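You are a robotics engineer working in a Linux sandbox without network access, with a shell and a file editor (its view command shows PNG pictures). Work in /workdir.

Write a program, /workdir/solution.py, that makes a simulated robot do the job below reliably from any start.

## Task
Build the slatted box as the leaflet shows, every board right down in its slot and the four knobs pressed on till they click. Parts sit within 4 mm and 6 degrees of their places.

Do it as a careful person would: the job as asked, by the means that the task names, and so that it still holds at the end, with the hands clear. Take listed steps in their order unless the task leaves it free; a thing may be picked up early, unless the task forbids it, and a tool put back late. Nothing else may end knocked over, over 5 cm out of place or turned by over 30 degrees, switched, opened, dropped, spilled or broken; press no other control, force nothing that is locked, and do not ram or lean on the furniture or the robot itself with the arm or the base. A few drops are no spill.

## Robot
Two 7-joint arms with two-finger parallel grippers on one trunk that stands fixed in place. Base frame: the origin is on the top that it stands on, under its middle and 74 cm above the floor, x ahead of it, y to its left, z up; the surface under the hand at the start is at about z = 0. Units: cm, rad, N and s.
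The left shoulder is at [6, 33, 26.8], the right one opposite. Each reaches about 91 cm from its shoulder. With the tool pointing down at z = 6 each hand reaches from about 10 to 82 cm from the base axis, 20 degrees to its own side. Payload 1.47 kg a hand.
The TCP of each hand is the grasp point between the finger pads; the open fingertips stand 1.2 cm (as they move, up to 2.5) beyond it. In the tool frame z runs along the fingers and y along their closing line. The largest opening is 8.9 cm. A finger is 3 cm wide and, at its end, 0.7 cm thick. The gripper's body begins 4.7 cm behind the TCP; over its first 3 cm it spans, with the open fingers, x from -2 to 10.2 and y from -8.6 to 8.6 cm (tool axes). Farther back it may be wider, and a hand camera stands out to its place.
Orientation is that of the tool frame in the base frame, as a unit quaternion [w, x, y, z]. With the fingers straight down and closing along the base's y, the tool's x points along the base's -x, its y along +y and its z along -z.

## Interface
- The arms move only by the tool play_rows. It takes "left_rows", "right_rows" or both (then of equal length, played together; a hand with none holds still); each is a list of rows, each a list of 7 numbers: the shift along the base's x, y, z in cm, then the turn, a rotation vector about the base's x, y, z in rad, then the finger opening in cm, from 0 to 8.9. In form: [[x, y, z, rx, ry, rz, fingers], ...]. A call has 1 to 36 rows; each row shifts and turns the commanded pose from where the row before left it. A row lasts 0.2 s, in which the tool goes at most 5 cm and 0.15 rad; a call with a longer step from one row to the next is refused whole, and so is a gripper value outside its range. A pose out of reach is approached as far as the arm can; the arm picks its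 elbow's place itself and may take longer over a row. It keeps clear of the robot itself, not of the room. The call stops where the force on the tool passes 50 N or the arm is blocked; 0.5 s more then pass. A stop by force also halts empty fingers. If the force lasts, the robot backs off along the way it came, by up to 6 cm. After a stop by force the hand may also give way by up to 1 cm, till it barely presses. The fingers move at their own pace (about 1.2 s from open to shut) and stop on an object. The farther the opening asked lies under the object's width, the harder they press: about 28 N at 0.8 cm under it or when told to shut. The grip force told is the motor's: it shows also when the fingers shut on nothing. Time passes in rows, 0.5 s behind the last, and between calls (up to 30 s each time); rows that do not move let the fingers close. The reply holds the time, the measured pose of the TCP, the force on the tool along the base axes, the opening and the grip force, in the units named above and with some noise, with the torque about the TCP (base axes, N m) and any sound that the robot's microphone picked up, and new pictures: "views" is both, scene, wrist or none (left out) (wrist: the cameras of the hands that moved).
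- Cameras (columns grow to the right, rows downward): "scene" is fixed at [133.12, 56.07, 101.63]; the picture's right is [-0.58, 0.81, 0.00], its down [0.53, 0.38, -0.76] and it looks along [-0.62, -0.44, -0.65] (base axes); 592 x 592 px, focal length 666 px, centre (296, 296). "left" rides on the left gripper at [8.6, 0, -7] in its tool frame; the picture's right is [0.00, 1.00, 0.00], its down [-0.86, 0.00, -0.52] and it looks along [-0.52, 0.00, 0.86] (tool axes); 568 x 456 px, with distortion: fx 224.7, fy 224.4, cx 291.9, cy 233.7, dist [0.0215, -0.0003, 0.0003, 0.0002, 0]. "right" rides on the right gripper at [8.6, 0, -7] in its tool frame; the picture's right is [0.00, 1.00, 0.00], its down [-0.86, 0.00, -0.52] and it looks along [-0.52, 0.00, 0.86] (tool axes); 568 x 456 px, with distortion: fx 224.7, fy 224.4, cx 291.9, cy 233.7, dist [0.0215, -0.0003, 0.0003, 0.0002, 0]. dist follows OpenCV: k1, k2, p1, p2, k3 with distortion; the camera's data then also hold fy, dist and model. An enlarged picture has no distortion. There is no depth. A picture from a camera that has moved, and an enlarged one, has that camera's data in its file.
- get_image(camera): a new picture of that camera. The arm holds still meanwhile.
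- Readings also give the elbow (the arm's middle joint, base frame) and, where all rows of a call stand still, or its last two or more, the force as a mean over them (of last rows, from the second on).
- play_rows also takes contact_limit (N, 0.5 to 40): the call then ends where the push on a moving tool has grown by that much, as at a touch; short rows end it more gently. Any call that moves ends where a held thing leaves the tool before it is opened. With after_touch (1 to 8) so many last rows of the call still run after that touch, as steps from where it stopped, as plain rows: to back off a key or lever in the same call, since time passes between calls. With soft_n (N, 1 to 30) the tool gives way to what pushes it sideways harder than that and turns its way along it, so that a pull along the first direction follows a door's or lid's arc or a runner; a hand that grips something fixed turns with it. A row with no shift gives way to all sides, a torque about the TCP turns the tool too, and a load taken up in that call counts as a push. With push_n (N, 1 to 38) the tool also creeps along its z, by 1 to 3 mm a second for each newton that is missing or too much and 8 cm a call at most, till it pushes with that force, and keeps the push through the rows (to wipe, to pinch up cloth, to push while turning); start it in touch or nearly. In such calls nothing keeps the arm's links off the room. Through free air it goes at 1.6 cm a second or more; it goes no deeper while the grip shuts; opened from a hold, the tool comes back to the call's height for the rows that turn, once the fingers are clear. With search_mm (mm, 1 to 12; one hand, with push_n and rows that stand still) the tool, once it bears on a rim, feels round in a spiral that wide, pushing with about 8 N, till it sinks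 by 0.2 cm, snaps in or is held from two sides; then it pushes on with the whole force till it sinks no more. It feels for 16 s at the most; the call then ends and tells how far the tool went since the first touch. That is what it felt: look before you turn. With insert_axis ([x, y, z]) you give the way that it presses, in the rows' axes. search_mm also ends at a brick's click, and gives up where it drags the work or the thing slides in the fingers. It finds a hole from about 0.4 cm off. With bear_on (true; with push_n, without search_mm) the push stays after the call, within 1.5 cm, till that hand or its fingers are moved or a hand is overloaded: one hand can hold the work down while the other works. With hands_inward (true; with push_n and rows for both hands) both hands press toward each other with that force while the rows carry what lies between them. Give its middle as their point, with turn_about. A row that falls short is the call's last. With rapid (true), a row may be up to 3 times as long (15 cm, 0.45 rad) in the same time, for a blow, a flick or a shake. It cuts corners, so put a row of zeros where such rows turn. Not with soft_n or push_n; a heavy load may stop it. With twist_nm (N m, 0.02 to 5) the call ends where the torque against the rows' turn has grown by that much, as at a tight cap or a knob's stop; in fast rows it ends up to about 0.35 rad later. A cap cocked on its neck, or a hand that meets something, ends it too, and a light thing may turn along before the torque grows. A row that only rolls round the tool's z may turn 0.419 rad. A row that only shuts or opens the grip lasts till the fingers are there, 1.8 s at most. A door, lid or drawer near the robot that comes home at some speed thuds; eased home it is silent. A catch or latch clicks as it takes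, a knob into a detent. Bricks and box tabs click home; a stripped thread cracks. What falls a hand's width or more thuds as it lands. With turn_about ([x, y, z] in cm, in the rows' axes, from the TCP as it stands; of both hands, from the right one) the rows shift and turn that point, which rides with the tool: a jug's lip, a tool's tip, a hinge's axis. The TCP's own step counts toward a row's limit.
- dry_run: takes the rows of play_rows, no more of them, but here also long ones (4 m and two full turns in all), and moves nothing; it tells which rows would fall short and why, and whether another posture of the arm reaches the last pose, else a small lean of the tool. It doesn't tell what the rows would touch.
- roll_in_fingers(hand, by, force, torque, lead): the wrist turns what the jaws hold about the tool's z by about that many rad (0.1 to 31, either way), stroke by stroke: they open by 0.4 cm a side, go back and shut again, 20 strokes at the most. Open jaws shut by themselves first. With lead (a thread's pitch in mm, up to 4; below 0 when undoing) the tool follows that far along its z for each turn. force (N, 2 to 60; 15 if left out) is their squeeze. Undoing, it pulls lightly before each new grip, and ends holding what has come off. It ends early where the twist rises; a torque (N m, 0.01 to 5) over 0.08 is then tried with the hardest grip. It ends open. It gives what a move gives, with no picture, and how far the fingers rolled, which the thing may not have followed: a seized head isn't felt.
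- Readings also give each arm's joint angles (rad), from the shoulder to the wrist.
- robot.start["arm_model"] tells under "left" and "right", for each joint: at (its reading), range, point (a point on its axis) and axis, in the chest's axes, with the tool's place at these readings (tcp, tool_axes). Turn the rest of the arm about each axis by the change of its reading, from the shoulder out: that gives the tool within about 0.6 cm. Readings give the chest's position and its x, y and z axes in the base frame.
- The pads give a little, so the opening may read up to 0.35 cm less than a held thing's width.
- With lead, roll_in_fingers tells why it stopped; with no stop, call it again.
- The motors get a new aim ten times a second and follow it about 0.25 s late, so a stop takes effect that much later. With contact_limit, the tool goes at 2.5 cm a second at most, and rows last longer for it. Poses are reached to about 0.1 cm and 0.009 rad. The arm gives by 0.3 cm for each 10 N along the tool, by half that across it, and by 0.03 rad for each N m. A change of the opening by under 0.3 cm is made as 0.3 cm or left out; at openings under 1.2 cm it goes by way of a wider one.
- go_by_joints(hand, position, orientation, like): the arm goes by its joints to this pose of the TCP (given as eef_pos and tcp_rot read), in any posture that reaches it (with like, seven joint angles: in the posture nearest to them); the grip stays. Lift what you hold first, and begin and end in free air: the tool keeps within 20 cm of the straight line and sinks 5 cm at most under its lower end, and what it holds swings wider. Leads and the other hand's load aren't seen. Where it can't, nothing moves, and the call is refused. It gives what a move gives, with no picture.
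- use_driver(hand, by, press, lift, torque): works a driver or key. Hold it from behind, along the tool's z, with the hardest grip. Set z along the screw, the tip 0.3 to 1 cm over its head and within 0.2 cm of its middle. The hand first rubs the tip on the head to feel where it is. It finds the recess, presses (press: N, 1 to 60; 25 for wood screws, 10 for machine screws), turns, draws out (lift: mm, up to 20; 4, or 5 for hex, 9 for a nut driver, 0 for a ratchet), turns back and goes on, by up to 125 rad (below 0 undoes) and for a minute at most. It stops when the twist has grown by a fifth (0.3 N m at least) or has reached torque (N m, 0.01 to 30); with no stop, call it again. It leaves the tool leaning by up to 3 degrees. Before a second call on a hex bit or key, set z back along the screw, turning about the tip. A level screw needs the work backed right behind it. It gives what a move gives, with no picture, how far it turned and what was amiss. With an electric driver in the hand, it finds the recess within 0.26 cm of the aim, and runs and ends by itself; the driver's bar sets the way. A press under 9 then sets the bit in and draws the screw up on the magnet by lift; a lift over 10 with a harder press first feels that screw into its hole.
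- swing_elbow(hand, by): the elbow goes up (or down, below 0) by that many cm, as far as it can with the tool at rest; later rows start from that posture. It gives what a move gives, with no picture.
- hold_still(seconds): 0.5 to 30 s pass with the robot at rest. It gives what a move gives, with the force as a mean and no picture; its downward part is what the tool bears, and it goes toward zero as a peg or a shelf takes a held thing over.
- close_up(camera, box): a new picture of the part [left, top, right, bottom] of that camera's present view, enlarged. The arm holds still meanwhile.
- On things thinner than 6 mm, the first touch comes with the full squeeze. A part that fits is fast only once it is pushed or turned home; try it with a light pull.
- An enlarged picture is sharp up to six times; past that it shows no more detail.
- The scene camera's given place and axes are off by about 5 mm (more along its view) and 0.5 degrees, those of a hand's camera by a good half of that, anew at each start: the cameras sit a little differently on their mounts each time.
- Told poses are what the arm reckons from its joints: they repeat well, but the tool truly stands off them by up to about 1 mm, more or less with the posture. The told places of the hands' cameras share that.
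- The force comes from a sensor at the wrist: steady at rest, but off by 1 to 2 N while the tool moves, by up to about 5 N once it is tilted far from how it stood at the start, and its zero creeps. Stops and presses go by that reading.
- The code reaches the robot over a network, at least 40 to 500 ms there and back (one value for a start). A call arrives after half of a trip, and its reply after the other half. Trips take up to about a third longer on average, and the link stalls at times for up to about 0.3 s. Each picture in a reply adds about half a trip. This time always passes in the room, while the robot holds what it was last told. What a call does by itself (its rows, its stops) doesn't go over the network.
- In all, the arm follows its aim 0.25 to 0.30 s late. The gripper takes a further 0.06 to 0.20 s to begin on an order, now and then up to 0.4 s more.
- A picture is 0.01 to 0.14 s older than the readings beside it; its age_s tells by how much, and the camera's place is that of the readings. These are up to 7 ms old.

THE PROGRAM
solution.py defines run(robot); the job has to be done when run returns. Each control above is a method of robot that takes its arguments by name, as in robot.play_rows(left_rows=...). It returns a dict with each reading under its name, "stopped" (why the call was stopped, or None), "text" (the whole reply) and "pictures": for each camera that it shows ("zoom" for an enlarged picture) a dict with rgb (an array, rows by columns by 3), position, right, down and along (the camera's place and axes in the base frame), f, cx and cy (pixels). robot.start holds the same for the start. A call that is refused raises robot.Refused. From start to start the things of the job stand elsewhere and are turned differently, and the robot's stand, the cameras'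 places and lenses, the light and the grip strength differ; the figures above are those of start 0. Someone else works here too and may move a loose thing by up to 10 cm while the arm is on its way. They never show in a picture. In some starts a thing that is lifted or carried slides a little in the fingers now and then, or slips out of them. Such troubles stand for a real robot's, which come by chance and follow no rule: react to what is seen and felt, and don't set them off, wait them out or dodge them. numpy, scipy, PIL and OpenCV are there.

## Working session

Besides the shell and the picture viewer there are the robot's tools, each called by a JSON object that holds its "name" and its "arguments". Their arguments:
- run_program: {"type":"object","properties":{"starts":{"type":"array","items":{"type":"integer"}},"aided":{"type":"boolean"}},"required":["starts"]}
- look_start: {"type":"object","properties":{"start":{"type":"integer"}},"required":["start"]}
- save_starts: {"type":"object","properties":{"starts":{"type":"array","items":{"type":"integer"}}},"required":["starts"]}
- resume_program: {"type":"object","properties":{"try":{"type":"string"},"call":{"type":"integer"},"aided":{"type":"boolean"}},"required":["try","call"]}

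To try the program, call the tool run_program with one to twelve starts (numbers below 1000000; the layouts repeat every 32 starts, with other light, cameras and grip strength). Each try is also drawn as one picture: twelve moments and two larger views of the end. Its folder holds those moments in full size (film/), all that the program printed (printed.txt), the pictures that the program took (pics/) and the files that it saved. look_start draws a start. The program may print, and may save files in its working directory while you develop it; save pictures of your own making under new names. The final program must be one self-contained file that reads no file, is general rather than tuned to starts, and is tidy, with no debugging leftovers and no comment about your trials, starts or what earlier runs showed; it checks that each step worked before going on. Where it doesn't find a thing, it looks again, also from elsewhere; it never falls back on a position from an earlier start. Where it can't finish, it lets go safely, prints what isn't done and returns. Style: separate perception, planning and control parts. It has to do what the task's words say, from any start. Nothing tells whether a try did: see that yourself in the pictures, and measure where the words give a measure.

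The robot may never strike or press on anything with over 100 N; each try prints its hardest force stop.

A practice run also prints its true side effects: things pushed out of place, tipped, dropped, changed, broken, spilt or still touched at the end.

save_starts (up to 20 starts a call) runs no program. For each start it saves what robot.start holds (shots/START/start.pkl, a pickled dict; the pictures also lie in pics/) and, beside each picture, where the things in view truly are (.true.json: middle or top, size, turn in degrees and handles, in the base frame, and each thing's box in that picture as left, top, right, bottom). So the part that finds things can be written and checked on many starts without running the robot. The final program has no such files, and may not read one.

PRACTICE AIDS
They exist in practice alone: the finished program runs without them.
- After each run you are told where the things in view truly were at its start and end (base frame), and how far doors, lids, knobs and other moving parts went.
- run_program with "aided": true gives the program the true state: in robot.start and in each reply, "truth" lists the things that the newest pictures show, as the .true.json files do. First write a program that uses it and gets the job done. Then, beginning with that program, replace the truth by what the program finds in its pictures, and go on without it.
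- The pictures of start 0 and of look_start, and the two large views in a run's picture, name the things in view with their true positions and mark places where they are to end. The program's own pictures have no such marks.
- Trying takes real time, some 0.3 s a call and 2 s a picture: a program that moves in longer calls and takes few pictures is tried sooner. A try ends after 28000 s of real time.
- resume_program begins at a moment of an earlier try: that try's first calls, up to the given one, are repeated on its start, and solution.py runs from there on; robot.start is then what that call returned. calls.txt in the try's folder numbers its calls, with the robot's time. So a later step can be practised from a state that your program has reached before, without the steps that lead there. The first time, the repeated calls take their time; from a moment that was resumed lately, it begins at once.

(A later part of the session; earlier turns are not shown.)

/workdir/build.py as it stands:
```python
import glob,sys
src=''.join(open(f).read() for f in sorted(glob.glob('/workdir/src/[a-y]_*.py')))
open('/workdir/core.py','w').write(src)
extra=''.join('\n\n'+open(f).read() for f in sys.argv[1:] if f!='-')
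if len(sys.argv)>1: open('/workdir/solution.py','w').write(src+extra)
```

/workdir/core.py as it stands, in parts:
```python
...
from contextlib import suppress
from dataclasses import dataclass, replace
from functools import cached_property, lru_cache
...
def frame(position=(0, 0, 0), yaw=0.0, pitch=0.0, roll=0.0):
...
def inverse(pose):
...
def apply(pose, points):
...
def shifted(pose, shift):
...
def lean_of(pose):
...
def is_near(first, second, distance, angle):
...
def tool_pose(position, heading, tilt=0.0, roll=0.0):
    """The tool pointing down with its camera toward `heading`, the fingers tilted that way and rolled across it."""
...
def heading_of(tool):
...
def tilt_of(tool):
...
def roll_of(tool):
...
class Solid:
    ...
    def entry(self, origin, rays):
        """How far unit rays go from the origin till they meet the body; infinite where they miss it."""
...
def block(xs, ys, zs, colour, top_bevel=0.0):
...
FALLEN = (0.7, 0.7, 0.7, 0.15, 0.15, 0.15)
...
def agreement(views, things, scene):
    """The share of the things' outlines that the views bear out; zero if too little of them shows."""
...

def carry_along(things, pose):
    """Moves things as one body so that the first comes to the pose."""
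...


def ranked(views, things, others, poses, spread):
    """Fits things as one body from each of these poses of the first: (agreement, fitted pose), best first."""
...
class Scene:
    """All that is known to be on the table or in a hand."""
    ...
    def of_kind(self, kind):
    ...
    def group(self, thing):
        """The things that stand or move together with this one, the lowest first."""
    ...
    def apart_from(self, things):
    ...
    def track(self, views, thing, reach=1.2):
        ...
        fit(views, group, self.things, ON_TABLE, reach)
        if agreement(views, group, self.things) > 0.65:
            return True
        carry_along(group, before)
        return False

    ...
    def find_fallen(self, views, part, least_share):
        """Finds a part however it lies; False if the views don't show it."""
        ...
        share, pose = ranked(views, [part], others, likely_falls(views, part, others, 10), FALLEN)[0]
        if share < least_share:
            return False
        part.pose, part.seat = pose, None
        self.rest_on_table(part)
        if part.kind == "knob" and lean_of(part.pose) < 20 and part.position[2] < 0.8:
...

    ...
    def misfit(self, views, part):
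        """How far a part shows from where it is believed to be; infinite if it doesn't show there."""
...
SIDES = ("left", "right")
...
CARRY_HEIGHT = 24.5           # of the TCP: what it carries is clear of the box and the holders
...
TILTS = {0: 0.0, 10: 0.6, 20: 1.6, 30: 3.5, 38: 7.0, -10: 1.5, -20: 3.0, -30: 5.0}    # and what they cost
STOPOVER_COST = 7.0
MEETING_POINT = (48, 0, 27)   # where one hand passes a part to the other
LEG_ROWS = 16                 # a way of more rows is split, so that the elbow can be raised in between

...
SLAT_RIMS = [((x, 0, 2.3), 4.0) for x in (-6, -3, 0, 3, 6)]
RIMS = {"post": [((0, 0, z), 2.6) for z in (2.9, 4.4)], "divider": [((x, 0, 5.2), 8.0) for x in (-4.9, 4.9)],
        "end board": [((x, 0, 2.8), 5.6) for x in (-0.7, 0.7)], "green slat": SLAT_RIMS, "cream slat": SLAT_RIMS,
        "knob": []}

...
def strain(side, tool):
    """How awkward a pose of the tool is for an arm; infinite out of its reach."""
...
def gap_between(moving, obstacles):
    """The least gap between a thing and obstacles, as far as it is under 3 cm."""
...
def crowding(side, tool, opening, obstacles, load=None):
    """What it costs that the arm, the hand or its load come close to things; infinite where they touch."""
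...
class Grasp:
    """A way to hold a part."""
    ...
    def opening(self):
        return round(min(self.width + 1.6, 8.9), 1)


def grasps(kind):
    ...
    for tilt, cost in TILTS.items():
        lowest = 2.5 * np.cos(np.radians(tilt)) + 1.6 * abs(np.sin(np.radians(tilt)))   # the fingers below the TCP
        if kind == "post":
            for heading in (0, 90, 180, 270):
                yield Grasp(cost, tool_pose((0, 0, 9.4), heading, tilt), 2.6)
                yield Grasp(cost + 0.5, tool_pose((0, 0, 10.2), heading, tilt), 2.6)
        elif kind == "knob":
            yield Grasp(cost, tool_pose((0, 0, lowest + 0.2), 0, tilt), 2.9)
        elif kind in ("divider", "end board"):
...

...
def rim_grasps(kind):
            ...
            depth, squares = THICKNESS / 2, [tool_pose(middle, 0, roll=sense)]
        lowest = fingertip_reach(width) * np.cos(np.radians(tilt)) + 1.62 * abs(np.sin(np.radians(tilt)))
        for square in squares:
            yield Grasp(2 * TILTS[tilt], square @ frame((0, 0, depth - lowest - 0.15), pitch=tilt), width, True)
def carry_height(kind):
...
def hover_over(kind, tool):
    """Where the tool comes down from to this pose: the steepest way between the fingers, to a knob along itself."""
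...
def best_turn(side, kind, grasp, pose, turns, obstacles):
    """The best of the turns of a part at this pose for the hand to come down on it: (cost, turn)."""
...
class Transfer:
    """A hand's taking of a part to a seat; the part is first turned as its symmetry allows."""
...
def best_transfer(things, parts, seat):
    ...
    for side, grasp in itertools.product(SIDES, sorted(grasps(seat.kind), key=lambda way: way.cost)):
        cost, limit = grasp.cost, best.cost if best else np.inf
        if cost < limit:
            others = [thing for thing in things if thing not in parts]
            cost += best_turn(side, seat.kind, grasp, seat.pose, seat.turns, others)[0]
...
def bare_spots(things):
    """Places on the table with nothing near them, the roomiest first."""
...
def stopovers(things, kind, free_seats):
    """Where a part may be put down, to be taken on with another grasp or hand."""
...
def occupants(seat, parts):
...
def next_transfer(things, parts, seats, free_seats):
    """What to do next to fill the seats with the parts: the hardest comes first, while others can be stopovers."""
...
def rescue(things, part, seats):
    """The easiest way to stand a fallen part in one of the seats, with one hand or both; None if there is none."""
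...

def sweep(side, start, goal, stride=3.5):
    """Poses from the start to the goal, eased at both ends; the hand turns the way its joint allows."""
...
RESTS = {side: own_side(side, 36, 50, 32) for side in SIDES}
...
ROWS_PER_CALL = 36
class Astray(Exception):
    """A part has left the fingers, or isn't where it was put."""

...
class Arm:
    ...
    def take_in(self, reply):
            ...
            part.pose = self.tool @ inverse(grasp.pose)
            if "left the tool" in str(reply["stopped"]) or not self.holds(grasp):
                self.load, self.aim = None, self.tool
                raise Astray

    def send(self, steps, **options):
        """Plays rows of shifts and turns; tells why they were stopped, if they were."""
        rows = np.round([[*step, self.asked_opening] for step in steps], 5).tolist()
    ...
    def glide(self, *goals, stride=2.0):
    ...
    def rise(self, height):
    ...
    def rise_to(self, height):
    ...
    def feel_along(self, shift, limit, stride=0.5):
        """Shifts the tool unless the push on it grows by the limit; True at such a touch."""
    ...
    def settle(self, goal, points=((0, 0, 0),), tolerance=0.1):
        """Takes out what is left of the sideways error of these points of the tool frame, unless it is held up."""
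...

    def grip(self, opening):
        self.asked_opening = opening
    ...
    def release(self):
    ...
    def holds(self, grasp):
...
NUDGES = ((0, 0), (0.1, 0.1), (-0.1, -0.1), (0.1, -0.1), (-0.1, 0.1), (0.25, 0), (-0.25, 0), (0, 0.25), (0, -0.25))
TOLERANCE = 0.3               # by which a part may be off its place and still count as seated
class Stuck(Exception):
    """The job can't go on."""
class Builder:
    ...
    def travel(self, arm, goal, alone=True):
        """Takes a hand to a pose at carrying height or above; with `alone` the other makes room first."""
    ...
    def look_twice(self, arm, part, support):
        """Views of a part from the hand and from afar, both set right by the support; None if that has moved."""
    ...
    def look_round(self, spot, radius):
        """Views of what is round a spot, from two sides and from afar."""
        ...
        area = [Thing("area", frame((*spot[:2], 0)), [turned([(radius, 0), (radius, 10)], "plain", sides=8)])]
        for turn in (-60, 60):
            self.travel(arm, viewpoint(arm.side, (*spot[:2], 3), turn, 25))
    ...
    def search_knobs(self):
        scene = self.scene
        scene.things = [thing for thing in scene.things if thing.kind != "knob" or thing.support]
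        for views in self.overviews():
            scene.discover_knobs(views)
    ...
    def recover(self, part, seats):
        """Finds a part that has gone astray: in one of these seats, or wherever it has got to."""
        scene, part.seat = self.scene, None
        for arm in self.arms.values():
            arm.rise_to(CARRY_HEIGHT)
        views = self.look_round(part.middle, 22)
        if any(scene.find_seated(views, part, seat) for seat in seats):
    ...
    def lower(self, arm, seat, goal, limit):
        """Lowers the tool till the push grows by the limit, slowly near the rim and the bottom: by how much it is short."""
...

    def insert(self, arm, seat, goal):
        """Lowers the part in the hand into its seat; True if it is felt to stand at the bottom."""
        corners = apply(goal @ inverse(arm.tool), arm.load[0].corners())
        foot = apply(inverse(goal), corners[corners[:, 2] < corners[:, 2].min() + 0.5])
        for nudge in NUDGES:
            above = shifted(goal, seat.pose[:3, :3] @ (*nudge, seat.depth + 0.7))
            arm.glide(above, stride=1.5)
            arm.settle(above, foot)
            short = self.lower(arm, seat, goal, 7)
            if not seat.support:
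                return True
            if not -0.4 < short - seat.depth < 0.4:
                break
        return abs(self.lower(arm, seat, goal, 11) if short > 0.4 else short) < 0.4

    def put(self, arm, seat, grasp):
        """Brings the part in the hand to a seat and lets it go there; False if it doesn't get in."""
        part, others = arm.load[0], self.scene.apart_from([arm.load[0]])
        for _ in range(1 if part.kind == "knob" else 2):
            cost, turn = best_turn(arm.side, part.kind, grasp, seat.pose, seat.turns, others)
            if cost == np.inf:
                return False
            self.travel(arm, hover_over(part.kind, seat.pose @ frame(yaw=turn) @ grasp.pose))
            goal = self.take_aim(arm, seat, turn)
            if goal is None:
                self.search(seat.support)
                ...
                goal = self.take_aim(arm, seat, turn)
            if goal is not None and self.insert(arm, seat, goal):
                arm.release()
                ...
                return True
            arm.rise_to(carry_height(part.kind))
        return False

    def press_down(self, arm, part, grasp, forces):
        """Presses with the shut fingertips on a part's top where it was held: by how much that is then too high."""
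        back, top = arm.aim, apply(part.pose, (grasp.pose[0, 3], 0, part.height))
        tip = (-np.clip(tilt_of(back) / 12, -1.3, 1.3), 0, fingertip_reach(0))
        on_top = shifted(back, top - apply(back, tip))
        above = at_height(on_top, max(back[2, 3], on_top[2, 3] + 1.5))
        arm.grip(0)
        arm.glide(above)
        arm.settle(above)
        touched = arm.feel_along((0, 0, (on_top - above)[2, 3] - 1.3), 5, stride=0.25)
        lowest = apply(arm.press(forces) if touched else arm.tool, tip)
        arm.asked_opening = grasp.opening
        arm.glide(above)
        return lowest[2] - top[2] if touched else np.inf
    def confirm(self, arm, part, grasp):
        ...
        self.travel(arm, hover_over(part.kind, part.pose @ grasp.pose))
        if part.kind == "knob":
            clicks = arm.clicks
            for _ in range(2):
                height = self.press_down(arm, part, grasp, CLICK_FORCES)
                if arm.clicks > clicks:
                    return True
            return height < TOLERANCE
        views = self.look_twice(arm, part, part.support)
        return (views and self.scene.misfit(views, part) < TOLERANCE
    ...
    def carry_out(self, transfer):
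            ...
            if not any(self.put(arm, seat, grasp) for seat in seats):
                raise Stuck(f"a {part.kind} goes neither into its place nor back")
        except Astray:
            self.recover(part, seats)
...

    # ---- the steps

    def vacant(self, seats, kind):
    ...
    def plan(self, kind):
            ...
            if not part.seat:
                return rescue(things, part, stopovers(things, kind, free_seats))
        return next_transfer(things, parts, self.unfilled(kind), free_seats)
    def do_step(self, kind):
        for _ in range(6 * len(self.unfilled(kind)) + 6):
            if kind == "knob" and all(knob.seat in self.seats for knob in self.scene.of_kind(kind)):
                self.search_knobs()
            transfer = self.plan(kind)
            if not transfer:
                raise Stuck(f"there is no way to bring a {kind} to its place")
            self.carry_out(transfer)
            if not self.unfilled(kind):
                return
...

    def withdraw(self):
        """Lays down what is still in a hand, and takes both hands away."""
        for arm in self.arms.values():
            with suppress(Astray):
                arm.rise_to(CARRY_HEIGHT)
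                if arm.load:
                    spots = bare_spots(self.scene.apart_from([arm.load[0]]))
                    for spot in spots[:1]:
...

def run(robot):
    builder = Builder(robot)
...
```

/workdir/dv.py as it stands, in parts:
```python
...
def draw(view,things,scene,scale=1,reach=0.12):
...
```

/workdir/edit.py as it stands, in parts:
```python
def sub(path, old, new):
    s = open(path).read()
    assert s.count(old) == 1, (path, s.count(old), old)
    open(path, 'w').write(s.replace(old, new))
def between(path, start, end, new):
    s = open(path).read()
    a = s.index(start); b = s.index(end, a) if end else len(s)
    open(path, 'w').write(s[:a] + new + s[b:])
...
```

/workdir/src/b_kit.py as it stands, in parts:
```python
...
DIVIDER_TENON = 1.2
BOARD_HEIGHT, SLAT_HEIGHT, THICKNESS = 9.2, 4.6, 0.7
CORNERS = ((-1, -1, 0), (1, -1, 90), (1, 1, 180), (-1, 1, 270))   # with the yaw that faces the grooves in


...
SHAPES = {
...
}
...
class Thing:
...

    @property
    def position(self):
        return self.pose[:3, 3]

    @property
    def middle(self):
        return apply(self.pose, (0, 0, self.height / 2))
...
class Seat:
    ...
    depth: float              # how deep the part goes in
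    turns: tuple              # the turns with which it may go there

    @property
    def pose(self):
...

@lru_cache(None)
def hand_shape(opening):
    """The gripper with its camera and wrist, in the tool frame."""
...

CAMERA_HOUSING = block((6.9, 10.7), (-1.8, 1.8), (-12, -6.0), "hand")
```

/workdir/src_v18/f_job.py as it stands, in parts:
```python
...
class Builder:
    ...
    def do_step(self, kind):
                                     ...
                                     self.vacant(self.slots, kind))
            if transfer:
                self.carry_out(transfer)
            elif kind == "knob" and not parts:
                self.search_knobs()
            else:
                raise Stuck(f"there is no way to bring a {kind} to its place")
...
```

```bash
cd /workdir; python - <<'E'
from edit import *
# kit
sub(B,'CAMERA_HOUSING = block((6.9, 10.7), (-1.8, 1.8), (-12, -6.0), "hand")','CAMERA_HOUSING = block((2.0, 10.7), (-1.8, 1.8), (-12, -6.0), "hand")     # with its bracket')
sub(B,'''    turns: tuple              # the turns with which it may go there
''','''    turns: tuple              # the turns with which it may go there
    setbacks: list = field(default_factory=list)      # the hands and tilts with which it didn't get in
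''')
sub(A,'import dataclass, replace','import dataclass, field, replace')
sub(B,'''@lru_cache(None)
def hand_shape''','''def fingertip_drop(opening, tilt):
    """How far the fingers' lowest corner is below the TCP."""
    return fingertip_reach(opening) * np.cos(np.radians(tilt)) + 1.62 * abs(np.sin(np.radians(tilt)))


@lru_cache(None)
def hand_shape''')
sub(B,'''BOARD_HEIGHT, SLAT_HEIGHT, THICKNESS = 9.2, 4.6, 0.7
''','''BOARD_HEIGHT, SLAT_HEIGHT, THICKNESS = 9.2, 4.6, 0.7
POST_WIDTH, KNOB_WIDTH = 2.6, 2.9
''')
# perception
sub(C,'''        if agreement(views, group, self.things) > 0.65:
            return True
        carry_along(group, before)''','''        if agreement(views, group, self.things) > (0.45 if is_near(group[0].pose, before, 0.4, 1.5) else 0.65):
            return True
        carry_along(group, before)''')
sub(C,'''def carry_along(things, pose):''','''def knob_lies(knob, pose):
    """The ways in which a knob may lie about at this pose; they differ mainly in where its socket shows."""
    middle = np.array([0, 0, knob.height / 2])
    return [frame(apply(pose, middle), yaw, lean) @ frame(-middle)
            for lean, yaws in ((0, 1), (105, 9), (155, 4)) for yaw in np.arange(yaws) * 360 / yaws]


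def carry_along(things, pose):''')
sub(C,'''        if share < least_share:
            return False
        part.pose, part.seat = pose, None
''','''        if part.kind == "knob":
            share, pose = ranked(views, [part], others, knob_lies(part, pose), FALLEN)[0]
        if share < least_share:
            return False
        if part.kind.endswith("slat") and pose[2, 2] < 0:     # it is the same either way up
            pose = pose @ frame((0, 0, SLAT_HEIGHT), roll=180)
        part.pose, part.seat = pose, None
''')
# planning
sub(D,'''        "end board": [((x, 0, 2.8), 5.6) for x in (-0.7, 0.7)], "green slat": SLAT_RIMS, "cream slat": SLAT_RIMS,
        "knob": []}''','''        "end board": [((x, 0, 2.8), 5.6) for x in (-0.7, 0.7)], "green slat": SLAT_RIMS, "cream slat": SLAT_RIMS}''')
sub(D,'''[((0, 0, z), 2.6) for z in (2.9, 4.4)], "divider"''','''[((0, 0, z), POST_WIDTH) for z in (2.9, 4.4)],
        "divider"''')
sub(D,'''        lowest = 2.5 * np.cos(np.radians(tilt)) + 1.6 * abs(np.sin(np.radians(tilt)))   # the fingers below the TCP
''','''        lowest = fingertip_drop(THICKNESS, tilt)
''')
sub(D,'''tool_pose((0, 0, 9.4), heading, tilt), 2.6)''','''tool_pose((0, 0, 9.4), heading, tilt), POST_WIDTH)''')
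sub(D,'''tool_pose((0, 0, 10.2), heading, tilt), 2.6)''','''tool_pose((0, 0, 10.2), heading, tilt), POST_WIDTH)''')
sub(D,'''lowest + 0.2), 0, tilt), 2.9)''','''lowest + 0.2), 0, tilt), KNOB_WIDTH)''')
sub(D,'''        lowest = fingertip_reach(width) * np.cos(np.radians(tilt)) + 1.62 * abs(np.sin(np.radians(tilt)))
''','''        lowest = fingertip_drop(width, tilt)
''')
sub(D,'''STOPOVER_COST = 7.0
''','''STOPOVER_COST = 7.0
SETBACK_COST = 6.0            # of trying again what has failed
''')
sub(D,'''    @property
    def opening(self):''','''    @property
    def tilt(self):
        return round(tilt_of(self.pose))

    @property
    def opening(self):''')
sub(D,'''        cost, limit = grasp.cost, best.cost if best else np.inf
        if cost < limit:
            others''','''        cost = grasp.cost + SETBACK_COST * seat.setbacks.count((side, grasp.tilt))
        limit = best.cost if best else np.inf
        if cost < limit:
            others''')
sub(D,'''def sweep(side''','''def righting(things, knob):
    """The easiest way to lay a fallen knob on the table as nearly upright as the hand's tilts can turn it.

    None if there is none.
    """
    others, steepest = [thing for thing in things if thing is not knob], max(TILTS)
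    ground, waist = knob.corners()[:, 2].min(), apply(knob.pose, (0, 0, 0.7))
    picks = []
    for side, heading, tilt in itertools.product(SIDES, range(0, 360, 10), (0, 20, -20, steepest, -steepest)):
        tool = tool_pose(waist, heading, tilt)
        tool = tool @ frame((0, 0, (ground + fingertip_drop(KNOB_WIDTH, tilt) + 0.2 - waist[2]) / tool[2, 2]))
        grasp = Grasp(abs(tilt) / 20, inverse(knob.pose) @ tool, KNOB_WIDTH)
        if abs(roll_of(grasp.pose)) < 6:
            cost = grasp.cost + max(abs(grasp.tilt) - steepest, 0) / 3
            picks.append((cost + best_turn(side, "knob", grasp, knob.pose, (0,), others)[0], side, grasp))
    for cost, side, grasp in sorted((pick for pick in picks if pick[0] < np.inf), key=lambda pick: pick[0]):
        tilt = np.clip(grasp.tilt, -steepest, steepest)
        laid = tool_pose((0, 0, fingertip_drop(KNOB_WIDTH, tilt) + 0.2), 0, tilt) @ inverse(grasp.pose)
        poses = [spot @ frame(yaw=yaw) @ laid for spot in bare_spots(others)[:6] for yaw in range(0, 360, 45)]
        efforts = [best_turn(side, "knob", grasp, pose, (0,), others)[0] for pose in poses]
        if min(efforts, default=np.inf) < np.inf:
            return Transfer(cost, side, knob, Seat("knob", poses[np.argmin(efforts)], None, 0.0, (0,)), grasp, 0)
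    return None


def sweep(side''')
# control
sub(E,'''    """A part has left the fingers, or isn't where it was put."""''','''    """A part has left the fingers, has turned askew in them, or isn't where it was."""''')
sub(E,'''            if "left the tool" in str(reply["stopped"]) or not self.holds(grasp):
                self.load, self.aim = None, self.tool
                raise Astray
''','''            lost = "left the tool" in str(reply["stopped"]) or self.opening < 0.3
            if lost or not self.holds(grasp):
                self.load = None if lost else (part, replace(grasp, width=self.opening))
                self.aim = self.tool
                raise Astray
''')
# job
sub(F,'for turn in (-60, 60):','for turn in (-75, 75):')
sub(F,'''        scene.things = [thing for thing in scene.things if thing.kind != "knob" or thing.support]
''','''        scene.things = scene.apart_from([knob for knob in scene.of_kind("knob") if knob.seat and not knob.support])
''')
sub(F,'''        for arm in self.arms.values():
            arm.rise_to(CARRY_HEIGHT)
        views = self.look_round(part.middle, 22)''','''        self.empty_hands()
        views = self.look_round(part.middle, 22)''')
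between(F,'    def insert(self','    def put(self','''    def insert(self, arm, seat, goal):
        """Lowers the part in the hand into its seat; True if it is felt to be in, and can't but slide home."""
        corners = apply(goal @ inverse(arm.tool), arm.load[0].corners())
        foot = apply(inverse(goal), corners[corners[:, 2] < corners[:, 2].min() + 0.5])
        for nudge in NUDGES:
            above = shifted(goal, seat.pose[:3, :3] @ (*nudge, seat.depth + 0.7))
            arm.glide(above, stride=1.5)
            arm.settle(above, foot)
            short = self.lower(arm, seat, goal, 7)
            if not seat.support:
                return True
            if not -0.4 < short - seat.depth < 0.4:
                break
        if short > 0.4:
            short = self.lower(arm, seat, goal, 11)
        return -0.4 < short < max(0.4, min(seat.depth - 3, 1.5))

    def shows_seated(self, arm, seat, turn):
        """Whether the part in the hand is seen in its seat, having slid in the fingers on the way."""
        part = arm.load[0]
        part.pose = seat.pose @ frame(yaw=turn)
        views = self.look_twice(arm, part, seat.support)
        return bool(views) and self.scene.misfit(views, part) < TOLERANCE

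''')
sub(F,'''            if goal is not None and self.insert(arm, seat, goal):''','''            if goal is not None and (self.insert(arm, seat, goal) or self.shows_seated(arm, seat, turn)):''')
sub(F,'''            arm.rise_to(carry_height(part.kind))
        return False
''','''            arm.rise_to(carry_height(part.kind))
        seat.setbacks.append((arm.side, grasp.tilt))
        return False

    def empty_hands(self):
        """Lays what is still in a hand on a bare spot, and lifts both hands clear."""
        for arm in self.arms.values():
            while arm.load:
                with suppress(Astray):
                    arm.rise_to(CARRY_HEIGHT)
                    for spot in bare_spots(self.scene.apart_from([arm.load[0]]))[:1]:
                        self.travel(arm, tool_pose((*spot[:2, 3], CARRY_HEIGHT), 0))
                    arm.feel_along((0, 0, -CARRY_HEIGHT), 4)
                    arm.release()
            arm.rise_to(CARRY_HEIGHT)
''')
between(F,'    def withdraw(self):','def run(robot)','''    def withdraw(self):
        self.empty_hands()
        for arm in self.arms.values():
            self.travel(arm, RESTS[arm.side], alone=False)


''')
sub(F,'''                raise Stuck(f"a {part.kind} goes neither into its place nor back")
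        except Astray:''','''                raise Astray
            if not part.support:      # laid on the table, it may have rolled over
                self.recover(part, [])
        except Astray:''')
sub(F,'''                return rescue(things, part, stopovers(things, kind, free_seats))''','''                return (righting(things, part) if kind == "knob"
                        else rescue(things, part, stopovers(things, kind, free_seats)))''')
sub(F,'''            if kind == "knob" and all(knob.seat in self.seats for knob in self.scene.of_kind(kind)):
                self.search_knobs()
''','''            if kind == "knob" and len(self.scene.of_kind(kind)) < len(CORNERS):
                self.search_knobs()
''')
E
python build.py; grep -n "2\.6\b\|2\.9\b" src/*.py | cut -c1-150
```

```text
src/b_kit.py:14:POST_WIDTH, KNOB_WIDTH = 2.6, 2.9
src/d_planning.py:25:RIMS = {"post": [((0, 0, z), POST_WIDTH) for z in (2.9, 4.4)],
src/d_planning.py:81:    return min((cdist(points, links).min() - 5.0) / 2.5, (cdist(points, rims).min() - 2.6) / 1.2)
src/d_planning.py:144:                yield Grasp(cost + extra + 0.5, tool_pose((offset, 0, lowest + 2.6), 0, tilt), THICKNESS)
```

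```bash
cd /workdir; python - <<'E'
from edit import *
between(F,'        if not arm.feel_along((goal - near)','            arm.grip(0)\n            if arm.holds','''        touched = arm.feel_along((goal - near)[:3, 3], 6)
        if not touched or is_near(arm.tool, goal, 0.5, 3):
            if not touched:
                arm.settle(goal)
            if touched or grasp.by_rims and arm.feel_along((0, 0, -0.9), 3, stride=0.15):
                arm.rise(0.35)
''')
E
python build.py; grep -B1 "rescue None" runs/019*/log.txt | grep find_fallen | cut -c1-150 | sort | uniq | head -20; cat > t26.py <<'E'
from th import *
import sys
def seats_for(things,kind):
    out=[]
    for t in things:
        if t.kind in HOLDERS:
            d,sl=HOLDERS[t.kind]; out+=[Seat(k,frame(p),t,d,FITTING_TURNS[k]) for k,p in sl if k==kind]
        if t.kind=='floor': out+=[Seat(k,p,t,d,FITTING_TURNS[k]) for k,d,ps in STEPS for p in ps if k==kind and k in('post','divider')]
    return [s for s in out if all(np.linalg.norm(t.position-s.pose[:3,3])>1 for t in things if t.kind==kind)]
def case(f):
    vs,part,others,truth=hunt(f); sc=Scene(); sc.things=others+[part]; ok=sc.find_fallen(vs,part,.55); return ok,vs,part,sc
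if __name__=='__main__':
  ims=[]
  for f in sys.argv[1:]:
    ok,vs,part,sc=case('runs/'+f+'.pkl'); t0=time.time()
    t=righting(sc.things,part) if part.kind=='knob' else rescue(sc.things,part,seats_for(sc.apart_from([part]),part.kind))
    print(f,part.kind,ok,part.middle.round(1),round(lean_of(part.pose)),part.pose[:3,:3].T[:,2].round(2),t and (t.side,t.grasp.by_rims,round(t.cost,1),t.grasp.tilt,round(tilt_of(part.pose@t.grasp.pose)),round(lean_of(t.seat.pose)),t.seat.pose[:3,3].round(1)),'%.0fs'%(time.time()-t0))
    ims.append(cv2.resize(draw(vs[-1],[part],sc.things),(380,380)))
  cv2.imwrite('pics/a.png',np.hstack(ims))
E
python t26.py 019_start1/hunt380 019_start13/hunt243 019_start5/hunt236
```

```text
runs/019_start1/log.txt-EVENT #380 find_fallen knob -> True [49.3, -3.5, 3.1] lean 113  ERR(own axes) [-0.15, -0.01, -0.08] yaw 0.0 tilt 112/112.5 3s
runs/019_start13/log.txt-EVENT #216 find_fallen divider -> True [51.6, 3.5, 1.9] lean 82  ERR(own axes) [0.01, -0.38, 0.07] yaw -0.4 tilt 82/82.2 3s
runs/019_start13/log.txt-EVENT #58 find_fallen green slat -> True [52.0, -3.1, 4.2] lean 180  ERR(own axes) [0.06, 0.03, -0.11] yaw -0.1 tilt 0/179.7 
runs/019_start13/log.txt-EVENT #88 find_fallen end board -> True [65.4, -0.4, 1.8] lean 76  ERR(own axes) [0.0, -0.0, -0.13] yaw -0.3 tilt 76/76.3 5s
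runs/019_start22/log.txt-EVENT #200 find_fallen divider -> True [58.5, 16.1, 1.7] lean 73  ERR(own axes) [-0.02, 0.06, 0.06] yaw 0.0 tilt 74/73.3 4s
runs/019_start5/log.txt-EVENT #236 find_fallen knob -> True [51.9, -9.4, 2.9] lean 26  ERR(own axes) [0.1, 0.09, -0.04] yaw 0.0 tilt 0/25.8 3s
runs/019_start5/log.txt-EVENT #50 find_fallen green slat -> True [58.1, -19.8, 2.0] lean 93  ERR(own axes) [-0.09, 0.04, -0.03] yaw -0.2 tilt 95/93.1 
runs/019_start9/log.txt-EVENT #300 find_fallen knob -> True [62.0, -2.2, 2.1] lean 179  ERR(own axes) [0.01, -0.02, 0.95] yaw 0.0 tilt 0/178.9 3s
019_start1/hunt380 knob True [49.3 -3.4  3. ] 112 [-0.9  -0.23 -0.38] None 0s
019_start13/hunt243 knob True [59.9 -8.8  3.1] 178 [-0.   -0.04 -1.  ] ('right', False, np.float64(36.0), -140, 38, 102, array([36. ,  6.5,  1.8])) 6s
019_start5/hunt236 knob True [51.8 -9.4  2.9] 1 [-0.02 -0.    1.  ] ('right', False, np.float64(4.6), 38, 38, 1, array([37.3,  1.3,  0. ])) 2s
```

```bash
cd /workdir; python t26.py 019_start13/hunt216 019_start13/hunt088 019_start22/hunt200 019_start5/hunt050; cp pics/a.png pics/b.png;  python t26.py 019_start1/hunt380 019_start5/hunt236 019_start13/hunt058 019_start9/hunt300; python -c "
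import cv2,numpy as np
cv2.imwrite('pics/a.png',np.vstack([cv2.imread('pics/b.png'),cv2.imread('pics/a.png')]))"
```

```text
019_start13/hunt216 divider True [51.6  3.5  1.9] 82 [0.2  0.97 0.14] None 0s
019_start13/hunt088 end board True [65.4 -0.4  1.8] 76 [0.07 0.97 0.24] None 0s
019_start22/hunt200 divider True [58.5 16.1  1.7] 73 [0.01 0.96 0.29] None 0s
019_start5/hunt050 green slat True [ 58.1 -19.8   2. ] 87 [0.16 0.99 0.05] None 5s
019_start1/hunt380 knob True [49.3 -3.4  3. ] 112 [-0.9  -0.23 -0.38] None 0s
019_start5/hunt236 knob True [51.8 -9.4  2.9] 1 [-0.02 -0.    1.  ] ('right', False, np.float64(4.6), 38, 38, 1, array([37.3,  1.3,  0. ])) 2s
019_start13/hunt058 green slat True [52.  -3.1  4.2] 0 [ 0. -0.  1.] ('right', False, np.float64(0.6), 0, 0, 0, array([ 57.3, -29.5,   0.5])) 4s
019_start9/hunt300 knob True [62.  -2.2  2.9] 1 [-0.01 -0.01  1.  ] ('right', False, np.float64(0.5), 1, 0, 0, array([ 44. , -24. ,   0.1])) 6s
```

View /workdir/pics/a.png

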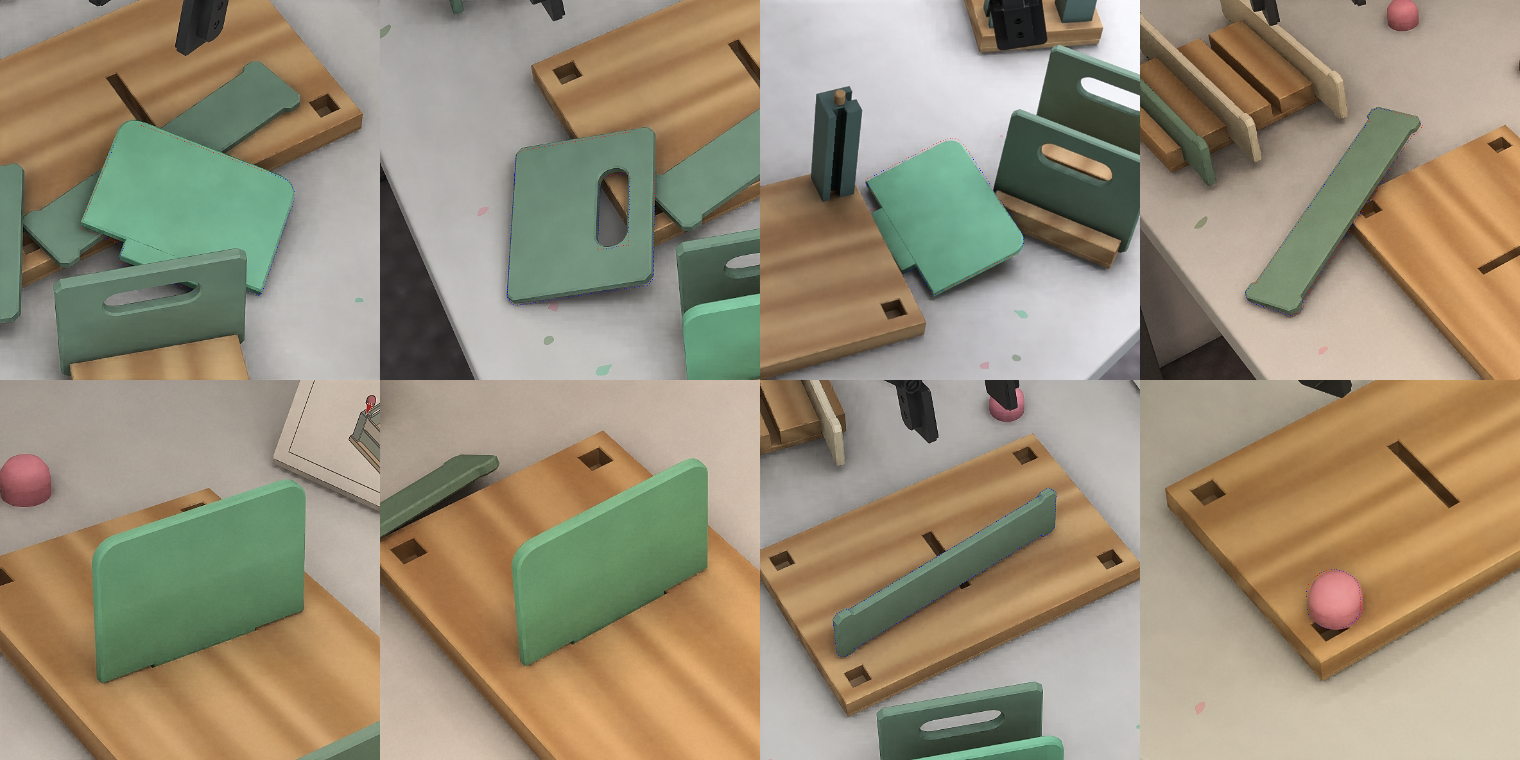

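```bash
cd /workdir; python - <<'E'
from edit import *
sub(D,'''        return round(min(self.width + 1.6, 8.9), 1)''','''        return round(min(self.width + 1.6, 8.9), 1) if self.width else 0''')
sub(D,'''def sweep(side''','''def clear_shifts(part, others):
    """The ways to slide a part over the table without running into things, those that free it most first."""
    skins, ways = np.vstack([thing.skin() for thing in others])[:, :2], []
    for yaw in range(0, 360, 20):
        for distance in (1.5, 3, 4.5, 6, 7.5, 9):
            shift = apply(frame(yaw=yaw), (distance, 0, 0))
            moved = Thing(part.kind, shifted(part.pose, shift + (0, 0, 0.5)))
            if gap_between(moved, others) < 0:
                break
            room = min(cdist(moved.skin()[:, :2], skins).min(), 5)
            ways.append((room + distance / 10 - np.linalg.norm((moved.middle - MEETING_POINT)[:2]) / 4, shift))
    return [shift for _, shift in sorted(ways, key=lambda way: -way[0])]


def dragging(things, part):
    """How to drag a fallen part into the open with the shut fingertips: (side, tool on it, shift); None if it can't be."""
    others, above = [thing for thing in things if thing is not part], part.middle + (0, 0, 20)
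    origin, down = apply(inverse(part.pose), above), -part.pose[2:3, :3]
    top = frame(above - (0, 0, min(solid.entry(origin, down)[0] for solid in part.solids)))
    for shift in clear_shifts(part, others)[:12]:
        best = (np.inf,)
        for side, tilt in itertools.product(SIDES, TILTS):
            tip = (-np.clip(tilt / 12, -1.3, 1.3), 0, fingertip_reach(0))
            touch = Grasp(TILTS[tilt], tool_pose((0, 0, 0.1), 0, tilt) @ frame(np.negative(tip)), 0)
            cost, turn = best_turn(side, part.kind, touch, top, range(0, 360, 30), others)
            tool = top @ frame(yaw=turn) @ touch.pose
            cost += touch.cost + max(strain(side, pose) + crowding(side, pose, 0, others)
                                     for pose in np.linspace(tool, shifted(tool, shift), 4))
            if cost < best[0]:
                best = (cost, side, tool, shift)
        if best[0] < np.inf:
            return best[1:]
    return None


def sweep(side''')
sub(E,'''    def grip(self, opening):''','''    def drag(self, shift):
        """Shifts the tool while it bears lightly on what is under it."""
        self.send([(*shift / ROWS_PER_CALL, 0, 0, 0)] * ROWS_PER_CALL, push_n=5, insert_axis=[0, 0, -1])
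        self.aim = self.tool

    def grip(self, opening):''')
sub(F,'''    # ---- the steps
''','''    def drag_clear(self, part):
        """Drags a fallen part that can't be gripped where it lies into the open; False if there is no way."""
        way = dragging(self.scene.things, part)
        if way:
            side, tool, shift = way
            arm = self.arms[side]
            arm.asked_opening = 0
            self.travel(arm, hover_over(part.kind, tool))
            arm.glide(shifted(tool, (0, 0, 1.5)))
            if arm.feel_along((0, 0, -2.5), 3, stride=0.25):
                arm.drag(shift)
            self.recover(part, [])
        return bool(way)

    # ---- the steps
''')
sub(F,'''            if not transfer:
                raise Stuck(f"there is no way to bring a {kind} to its place")
            self.carry_out(transfer)
''','''            if transfer:
                self.carry_out(transfer)
            elif not any(self.drag_clear(part) for part in self.scene.of_kind(kind) if not part.seat):
                raise Stuck(f"there is no way to bring a {kind} to its place")
''')
E
python build.py; cat > t27.py <<'E'
from t26 import *
for f in sys.argv[1:]:
    ok,vs,part,sc=case('runs/'+f+'.pkl'); t0=time.time(); w=dragging(sc.things,part)
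    print(f,part.kind,part.middle.round(1),w and (w[0],w[1][:3,3].round(1),round(heading_of(w[1])),round(tilt_of(w[1])),w[2].round(1)),'%.0fs'%(time.time()-t0))
E
python t27.py 019_start13/hunt216 019_start13/hunt088 019_start22/hunt200 019_start5/hunt050 019_start1/hunt380
```

```text
019_start13/hunt216 divider [51.6  3.5  1.9] ('left', array([51.6,  3.5,  4.8]), -30, 0, array([-2.8,  1. ,  0. ])) 1s
019_start13/hunt088 end board [65.4 -0.4  1.8] None 0s
019_start22/hunt200 divider [58.5 16.1  1.7] ('left', array([58.9, 16.3,  4.7]), 30, 10, array([ 8.5, -3.1,  0. ])) 1s
019_start5/hunt050 green slat [ 58.1 -19.8   2. ] ('right', array([ 58.1, -19.8,   4.9]), 0, 0, array([-1.6,  8.9,  0. ])) 2s
019_start1/hunt380 knob [49.3 -3.4  3. ] ('left', array([49.3, -3.4,  7.1]), -90, 0, array([ 1. , -5.9,  0. ])) 2s
```

```bash
cd /workdir; cat > t28.py <<'E'
from t26 import *
ok,vs,part,sc=case('runs/019_start13/hunt088.pkl'); others=sc.apart_from([part])
print([s.round(1)[:2].tolist() for s in clear_shifts(part,others)[:40]])
print([(t.kind,t.middle.round(1).tolist()) for t in others if np.linalg.norm(t.middle-part.middle)<22])
top=frame(part.middle+(0,0,.4))
for side in SIDES:
  for tilt in (0,10,20,30,38):
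    touch = Grasp(TILTS[tilt], tool_pose((0, 0, 0.1), 0, tilt) @ frame((np.clip(tilt / 12, -1.3, 1.3), 0, -fingertip_reach(0))), 0)
    print(side,tilt,best_turn(side,part.kind,touch,top,range(0,360,30),others))
E
python t28.py
```

```text
[]
[('floor', [50.8, -6.0, 0.9]), ('board holder', [58.7, 15.4, 1.3]), ('divider', [58.7, 15.4, 5.5]), ('end board', [57.6, 11.2, 5.5]), ('green slat', [52.0, -3.1, 4.2])]
left 0 (inf, 0)
left 10 (np.float64(1.1764527760611956), 330)
left 20 (np.float64(0.04156091795761535), 330)
left 30 (np.float64(0.08613684203144874), 0)
left 38 (np.float64(12.119204362094264), 270)
right 0 (inf, 0)
right 10 (np.float64(2.342604670292454), 30)
right 20 (np.float64(0.20438890170651963), 0)
right 30 (np.float64(0.08305303142538285), 0)
right 38 (np.float64(6.0050376484751204), 90)
```

```bash
cd /workdir; python - <<'E'
from edit import *
between(D,'def clear_shifts','def dragging','''def clear_shifts(part, others):
    """The ways to slide a part over the table without running into things, those that free it most first."""
    def slid(shift):
        return Thing(part.kind, shifted(part.pose, np.add(shift, (0, 0, 0.5))))

    skins, ways = np.vstack([thing.skin() for thing in others])[:, :2], []
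    least_gap = min(gap_between(slid(0), others), 0)
    for yaw in range(0, 360, 20):
        for distance in (1.5, 3, 4.5, 6, 7.5, 9):
            shift = apply(frame(yaw=yaw), (distance, 0, 0))
            if gap_between(slid(shift), others) < least_gap:
                break
            room = min(cdist(slid(shift).skin()[:, :2], skins).min(), 5)
            ways.append((room + distance / 10 - np.linalg.norm((part.middle + shift - MEETING_POINT)[:2]) / 4, shift))
    return [shift for _, shift in sorted(ways, key=lambda way: -way[0])]


''')
E
python build.py; python t27.py 019_start13/hunt216 019_start13/hunt088 019_start22/hunt200
cat > tplan.py <<'E'
from dv import *
import sys
L=pickle.load(open('leaflets.pkl','rb'))
import glob,re
for d in sorted(glob.glob('runs/0[1-9]*_start*/log.txt')):
    m=re.findall(r'fit leaflet.*at \[(.*?)\] (\S+)',open(d).read())
    if m: L[int(d.split('start')[1].split('/')[0])%32]=frame([float(v) for v in m[-1][0].split(',')],float(m[-1][1]))
for s in [int(a) for a in sys.argv[1:]]:
    W=stats.world(s)+[Thing('leaflet',L[s])]; fl=[t for t in W if t.kind=='floor'][0]; o='%2d'%s; t0=time.time()
    slots=[]
    for t in W:
        if t.kind=='knob': t.seat=table_seat(t.pose)
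        elif t.kind in SYMMETRY:
            h=Thing('x',frame(),SHAPES['floor']); t.seat=Seat(t.kind,t.pose,h,1.5,FITTING_TURNS[t.kind]); slots.append(t.seat)
    for kind,depth,places in STEPS:
        seats=[Seat(kind,p,fl,depth,SYMMETRY[kind]) for p in places]; o+=' |'
        for _ in range(9):
            parts=[t for t in W if t.kind==kind and t.seat not in seats]
            unf=[q for q in seats if all(t.seat is not q for t in W)]
            if not unf: break
            free=[q for q in slots+seats if q.kind==kind and not occupants(q,[t for t in W if t.kind==kind])]
            tr=next_transfer(W,parts,unf,free)
            if not tr: o+=' FAIL'; break
            c,turn=best_turn(tr.side,kind,tr.grasp,tr.seat.pose,tr.seat.turns,[t for t in W if t is not tr.part])
            tr.part.pose=tr.seat.pose@frame(yaw=turn); tr.part.seat=tr.seat
            o+=' %s%d%s'%(tr.side[0],round(tilt_of(tr.grasp.pose)),'' if tr.seat in seats else '*')
            if tr.cost>8: o+='(%.0f)'%tr.cost
    print(o,'%.0fs'%(time.time()-t0),flush=True)
E
export OMP_NUM_THREADS=1 OPENBLAS_NUM_THREADS=1; (timeout 560 python tplan.py $(seq 0 15) > tp0.txt 2>&1 &  timeout 560 python tplan.py $(seq 16 31) > tp1.txt 2>&1; wait); cat tp0.txt tp1.txt
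```

```text
019_start13/hunt216 divider [51.6  3.5  1.9] ('left', array([51.6,  3.5,  4.8]), -30, 0, array([-6.,  0.,  0.])) 1s
019_start13/hunt088 end board [65.4 -0.4  1.8] ('left', array([65.8, -0.6,  5. ]), -30, 20, array([9., 0., 0.])) 3s
019_start22/hunt200 divider [58.5 16.1  1.7] ('left', array([58.9, 16.3,  4.7]), 30, 10, array([ 8.5, -3.1,  0. ])) 1s
 0 | l20* r20 l20* r10 l20 l0 | l20 | r30 l10 | r10 r0 | r10 r0 | r10 r10 r0 r0 32s
 1 | l20 l0 l0 l0 | l0 | l10 l0 | r0 r0 | r0 r0 | r10 r0 r0 r0 23s
 2 | l20 l20 l0 l0 | l0 | r20 l0 | r0* l10 r0 | r0* l10 r0 | l20 l0 r0 r0 24s
 3 | r30 l20 l0 l0 | l10 | r20 l0 | r10 r0 | r10 r0 | l10 r10 r0 r-30(11) 51s
 4 | l20 l10 l0 l0 | l0 | r10 l0 | r10 r0 | r10 r0 | l0 r0 r0 r0 24s
 5 | l20 l10 l0 l0 | l0 | r0 l0 | r0 r0 | r0 r0 | r0 r0 r0 l0 23s
 6 | l30 l20 l0 l0 | r10 | r10 l0 | r0 r0 | r0 r0 | r0 l10 r0 r-10 25s
 7 | l30 l20 l0 l0 | l0 | r30 l0 | r10 r0 | r10 r0 | r10 r0 r0 r0 22s
 8 | l0* r10 r30 l10 l0 | r0 | r0 r0 | r0 r0 | r0 r0 | r0 r0 r10 r-20 41s
 9 | l20 l10 l0 l0 | l0 | r0 l0 | r0 r0 | r0 r0 | r10 r0 r0 r0 20s
10 | l20 l20 l0 l0 | l0 | l0* r10 l0 | r-10(10) r0(18) | r20 r10(13) | r10 l0 r0 r0 65s
11 | l0* r20 l0* r0 l0* r0 l0 | r10 | l10 r0 | r10 r0 | r10 r0 | r10 r0 r0 r0 40s
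12 | l30 l10 l0 l0 | l0 | l20 l0 | r10 r10 | r10 r0 | r10 l10 r0 r0 24s
13 | r10 l10 l0 l0 | l0 | l20 l0 | r0 r0 | r0 r0 | r10 l0 r0 r0 24s
14 | l20 l0 l0 l0 | l0 | l10 l0 | r30 r20 | r20 r20 | l10 l0 r0 r0 20s
15 | l20 l0 l0 l0 | l0 | l10 l0 | r0 r0 | r0 r0 | r0 r0 r0 r0 36s
16 | l10 l0 l10 l0 | l0 | l0 l0 | r0 r0 | r0 r0 | r10 r0 r0 r0 22s
17 | l30 l20 l0 l0 | l10 | r10 l0 | r20 r0 | r20 r0 | r10 r10 r0 r0 28s
18 | r30 l20 l10 l0 | l10 | r20 l0 | r0 r0 | r0 r0 | r10 r10 r0 r0 22s
19 | l10* r20 l10* r0 l10 l0 | r10 | r10 l0 | r10 r0 | r10 r0 | r10 r0 r0 r0 31s
20 | l20 l20 l0 l0 | l0 | r30 l0 | r0 r0 | r20 r0 | l20 r0 r0 r-10 24s
21 | l10 l0 l0 l10 | l0 | l0 l0 | r10 r0 | r10 r0 | l0 l10 r0 r0 25s
22 | l10 l0 l0 l0 | l0 | l0 l0 | r10 r0 | r10 r0 | l10 r0 r0 r0 24s
23 | l10 l0 l0 l0 | l0 | l10 l0 | r0 r0 | r0 r0 | l0 r0 r0 r0 22s
24 | l0* r10 l0* r0 l0* r0 l0 | r20 | r10 l10 | r0 r10 | r0 r0 | r0 r0 r0 r0 39s
25 | l20 l0 l0 l0 | l0 | l10 l0 | r0 r0 | r20 r0 | r0 l0 r0 r0 29s
26 | r20 r20 l0 l0 | r10 | r0 l0 | r0 r0 | r0 r0 | r0 r0 r0 r0 16s
27 | l20 l10 l0 l0 | l0 | l10 l0 | r0 r0 | r0 r0 | r10 r0 r0 r0 29s
28 | l20 l10 l0 l0 | l10 | l10 l0 | r10 r0 | r10 r0 | l10 r0 r0 r0 22s
29 | l10 l0 l0 l0 | l0 | l10 l0 | r10 r0 | r10 r0 | r0 l0 r20 r0 24s
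30 | l30 l20 l0 l0 | l10 | r10 l0 | r10 r0 | r0 r0 | r10 r0 r-10 l20 32s
31 | l20 l20 l0 l0 | l0 | l0* r10 l0 | r0* l10 r0 | l20 r0 | r20 r10 FAIL 54s
```

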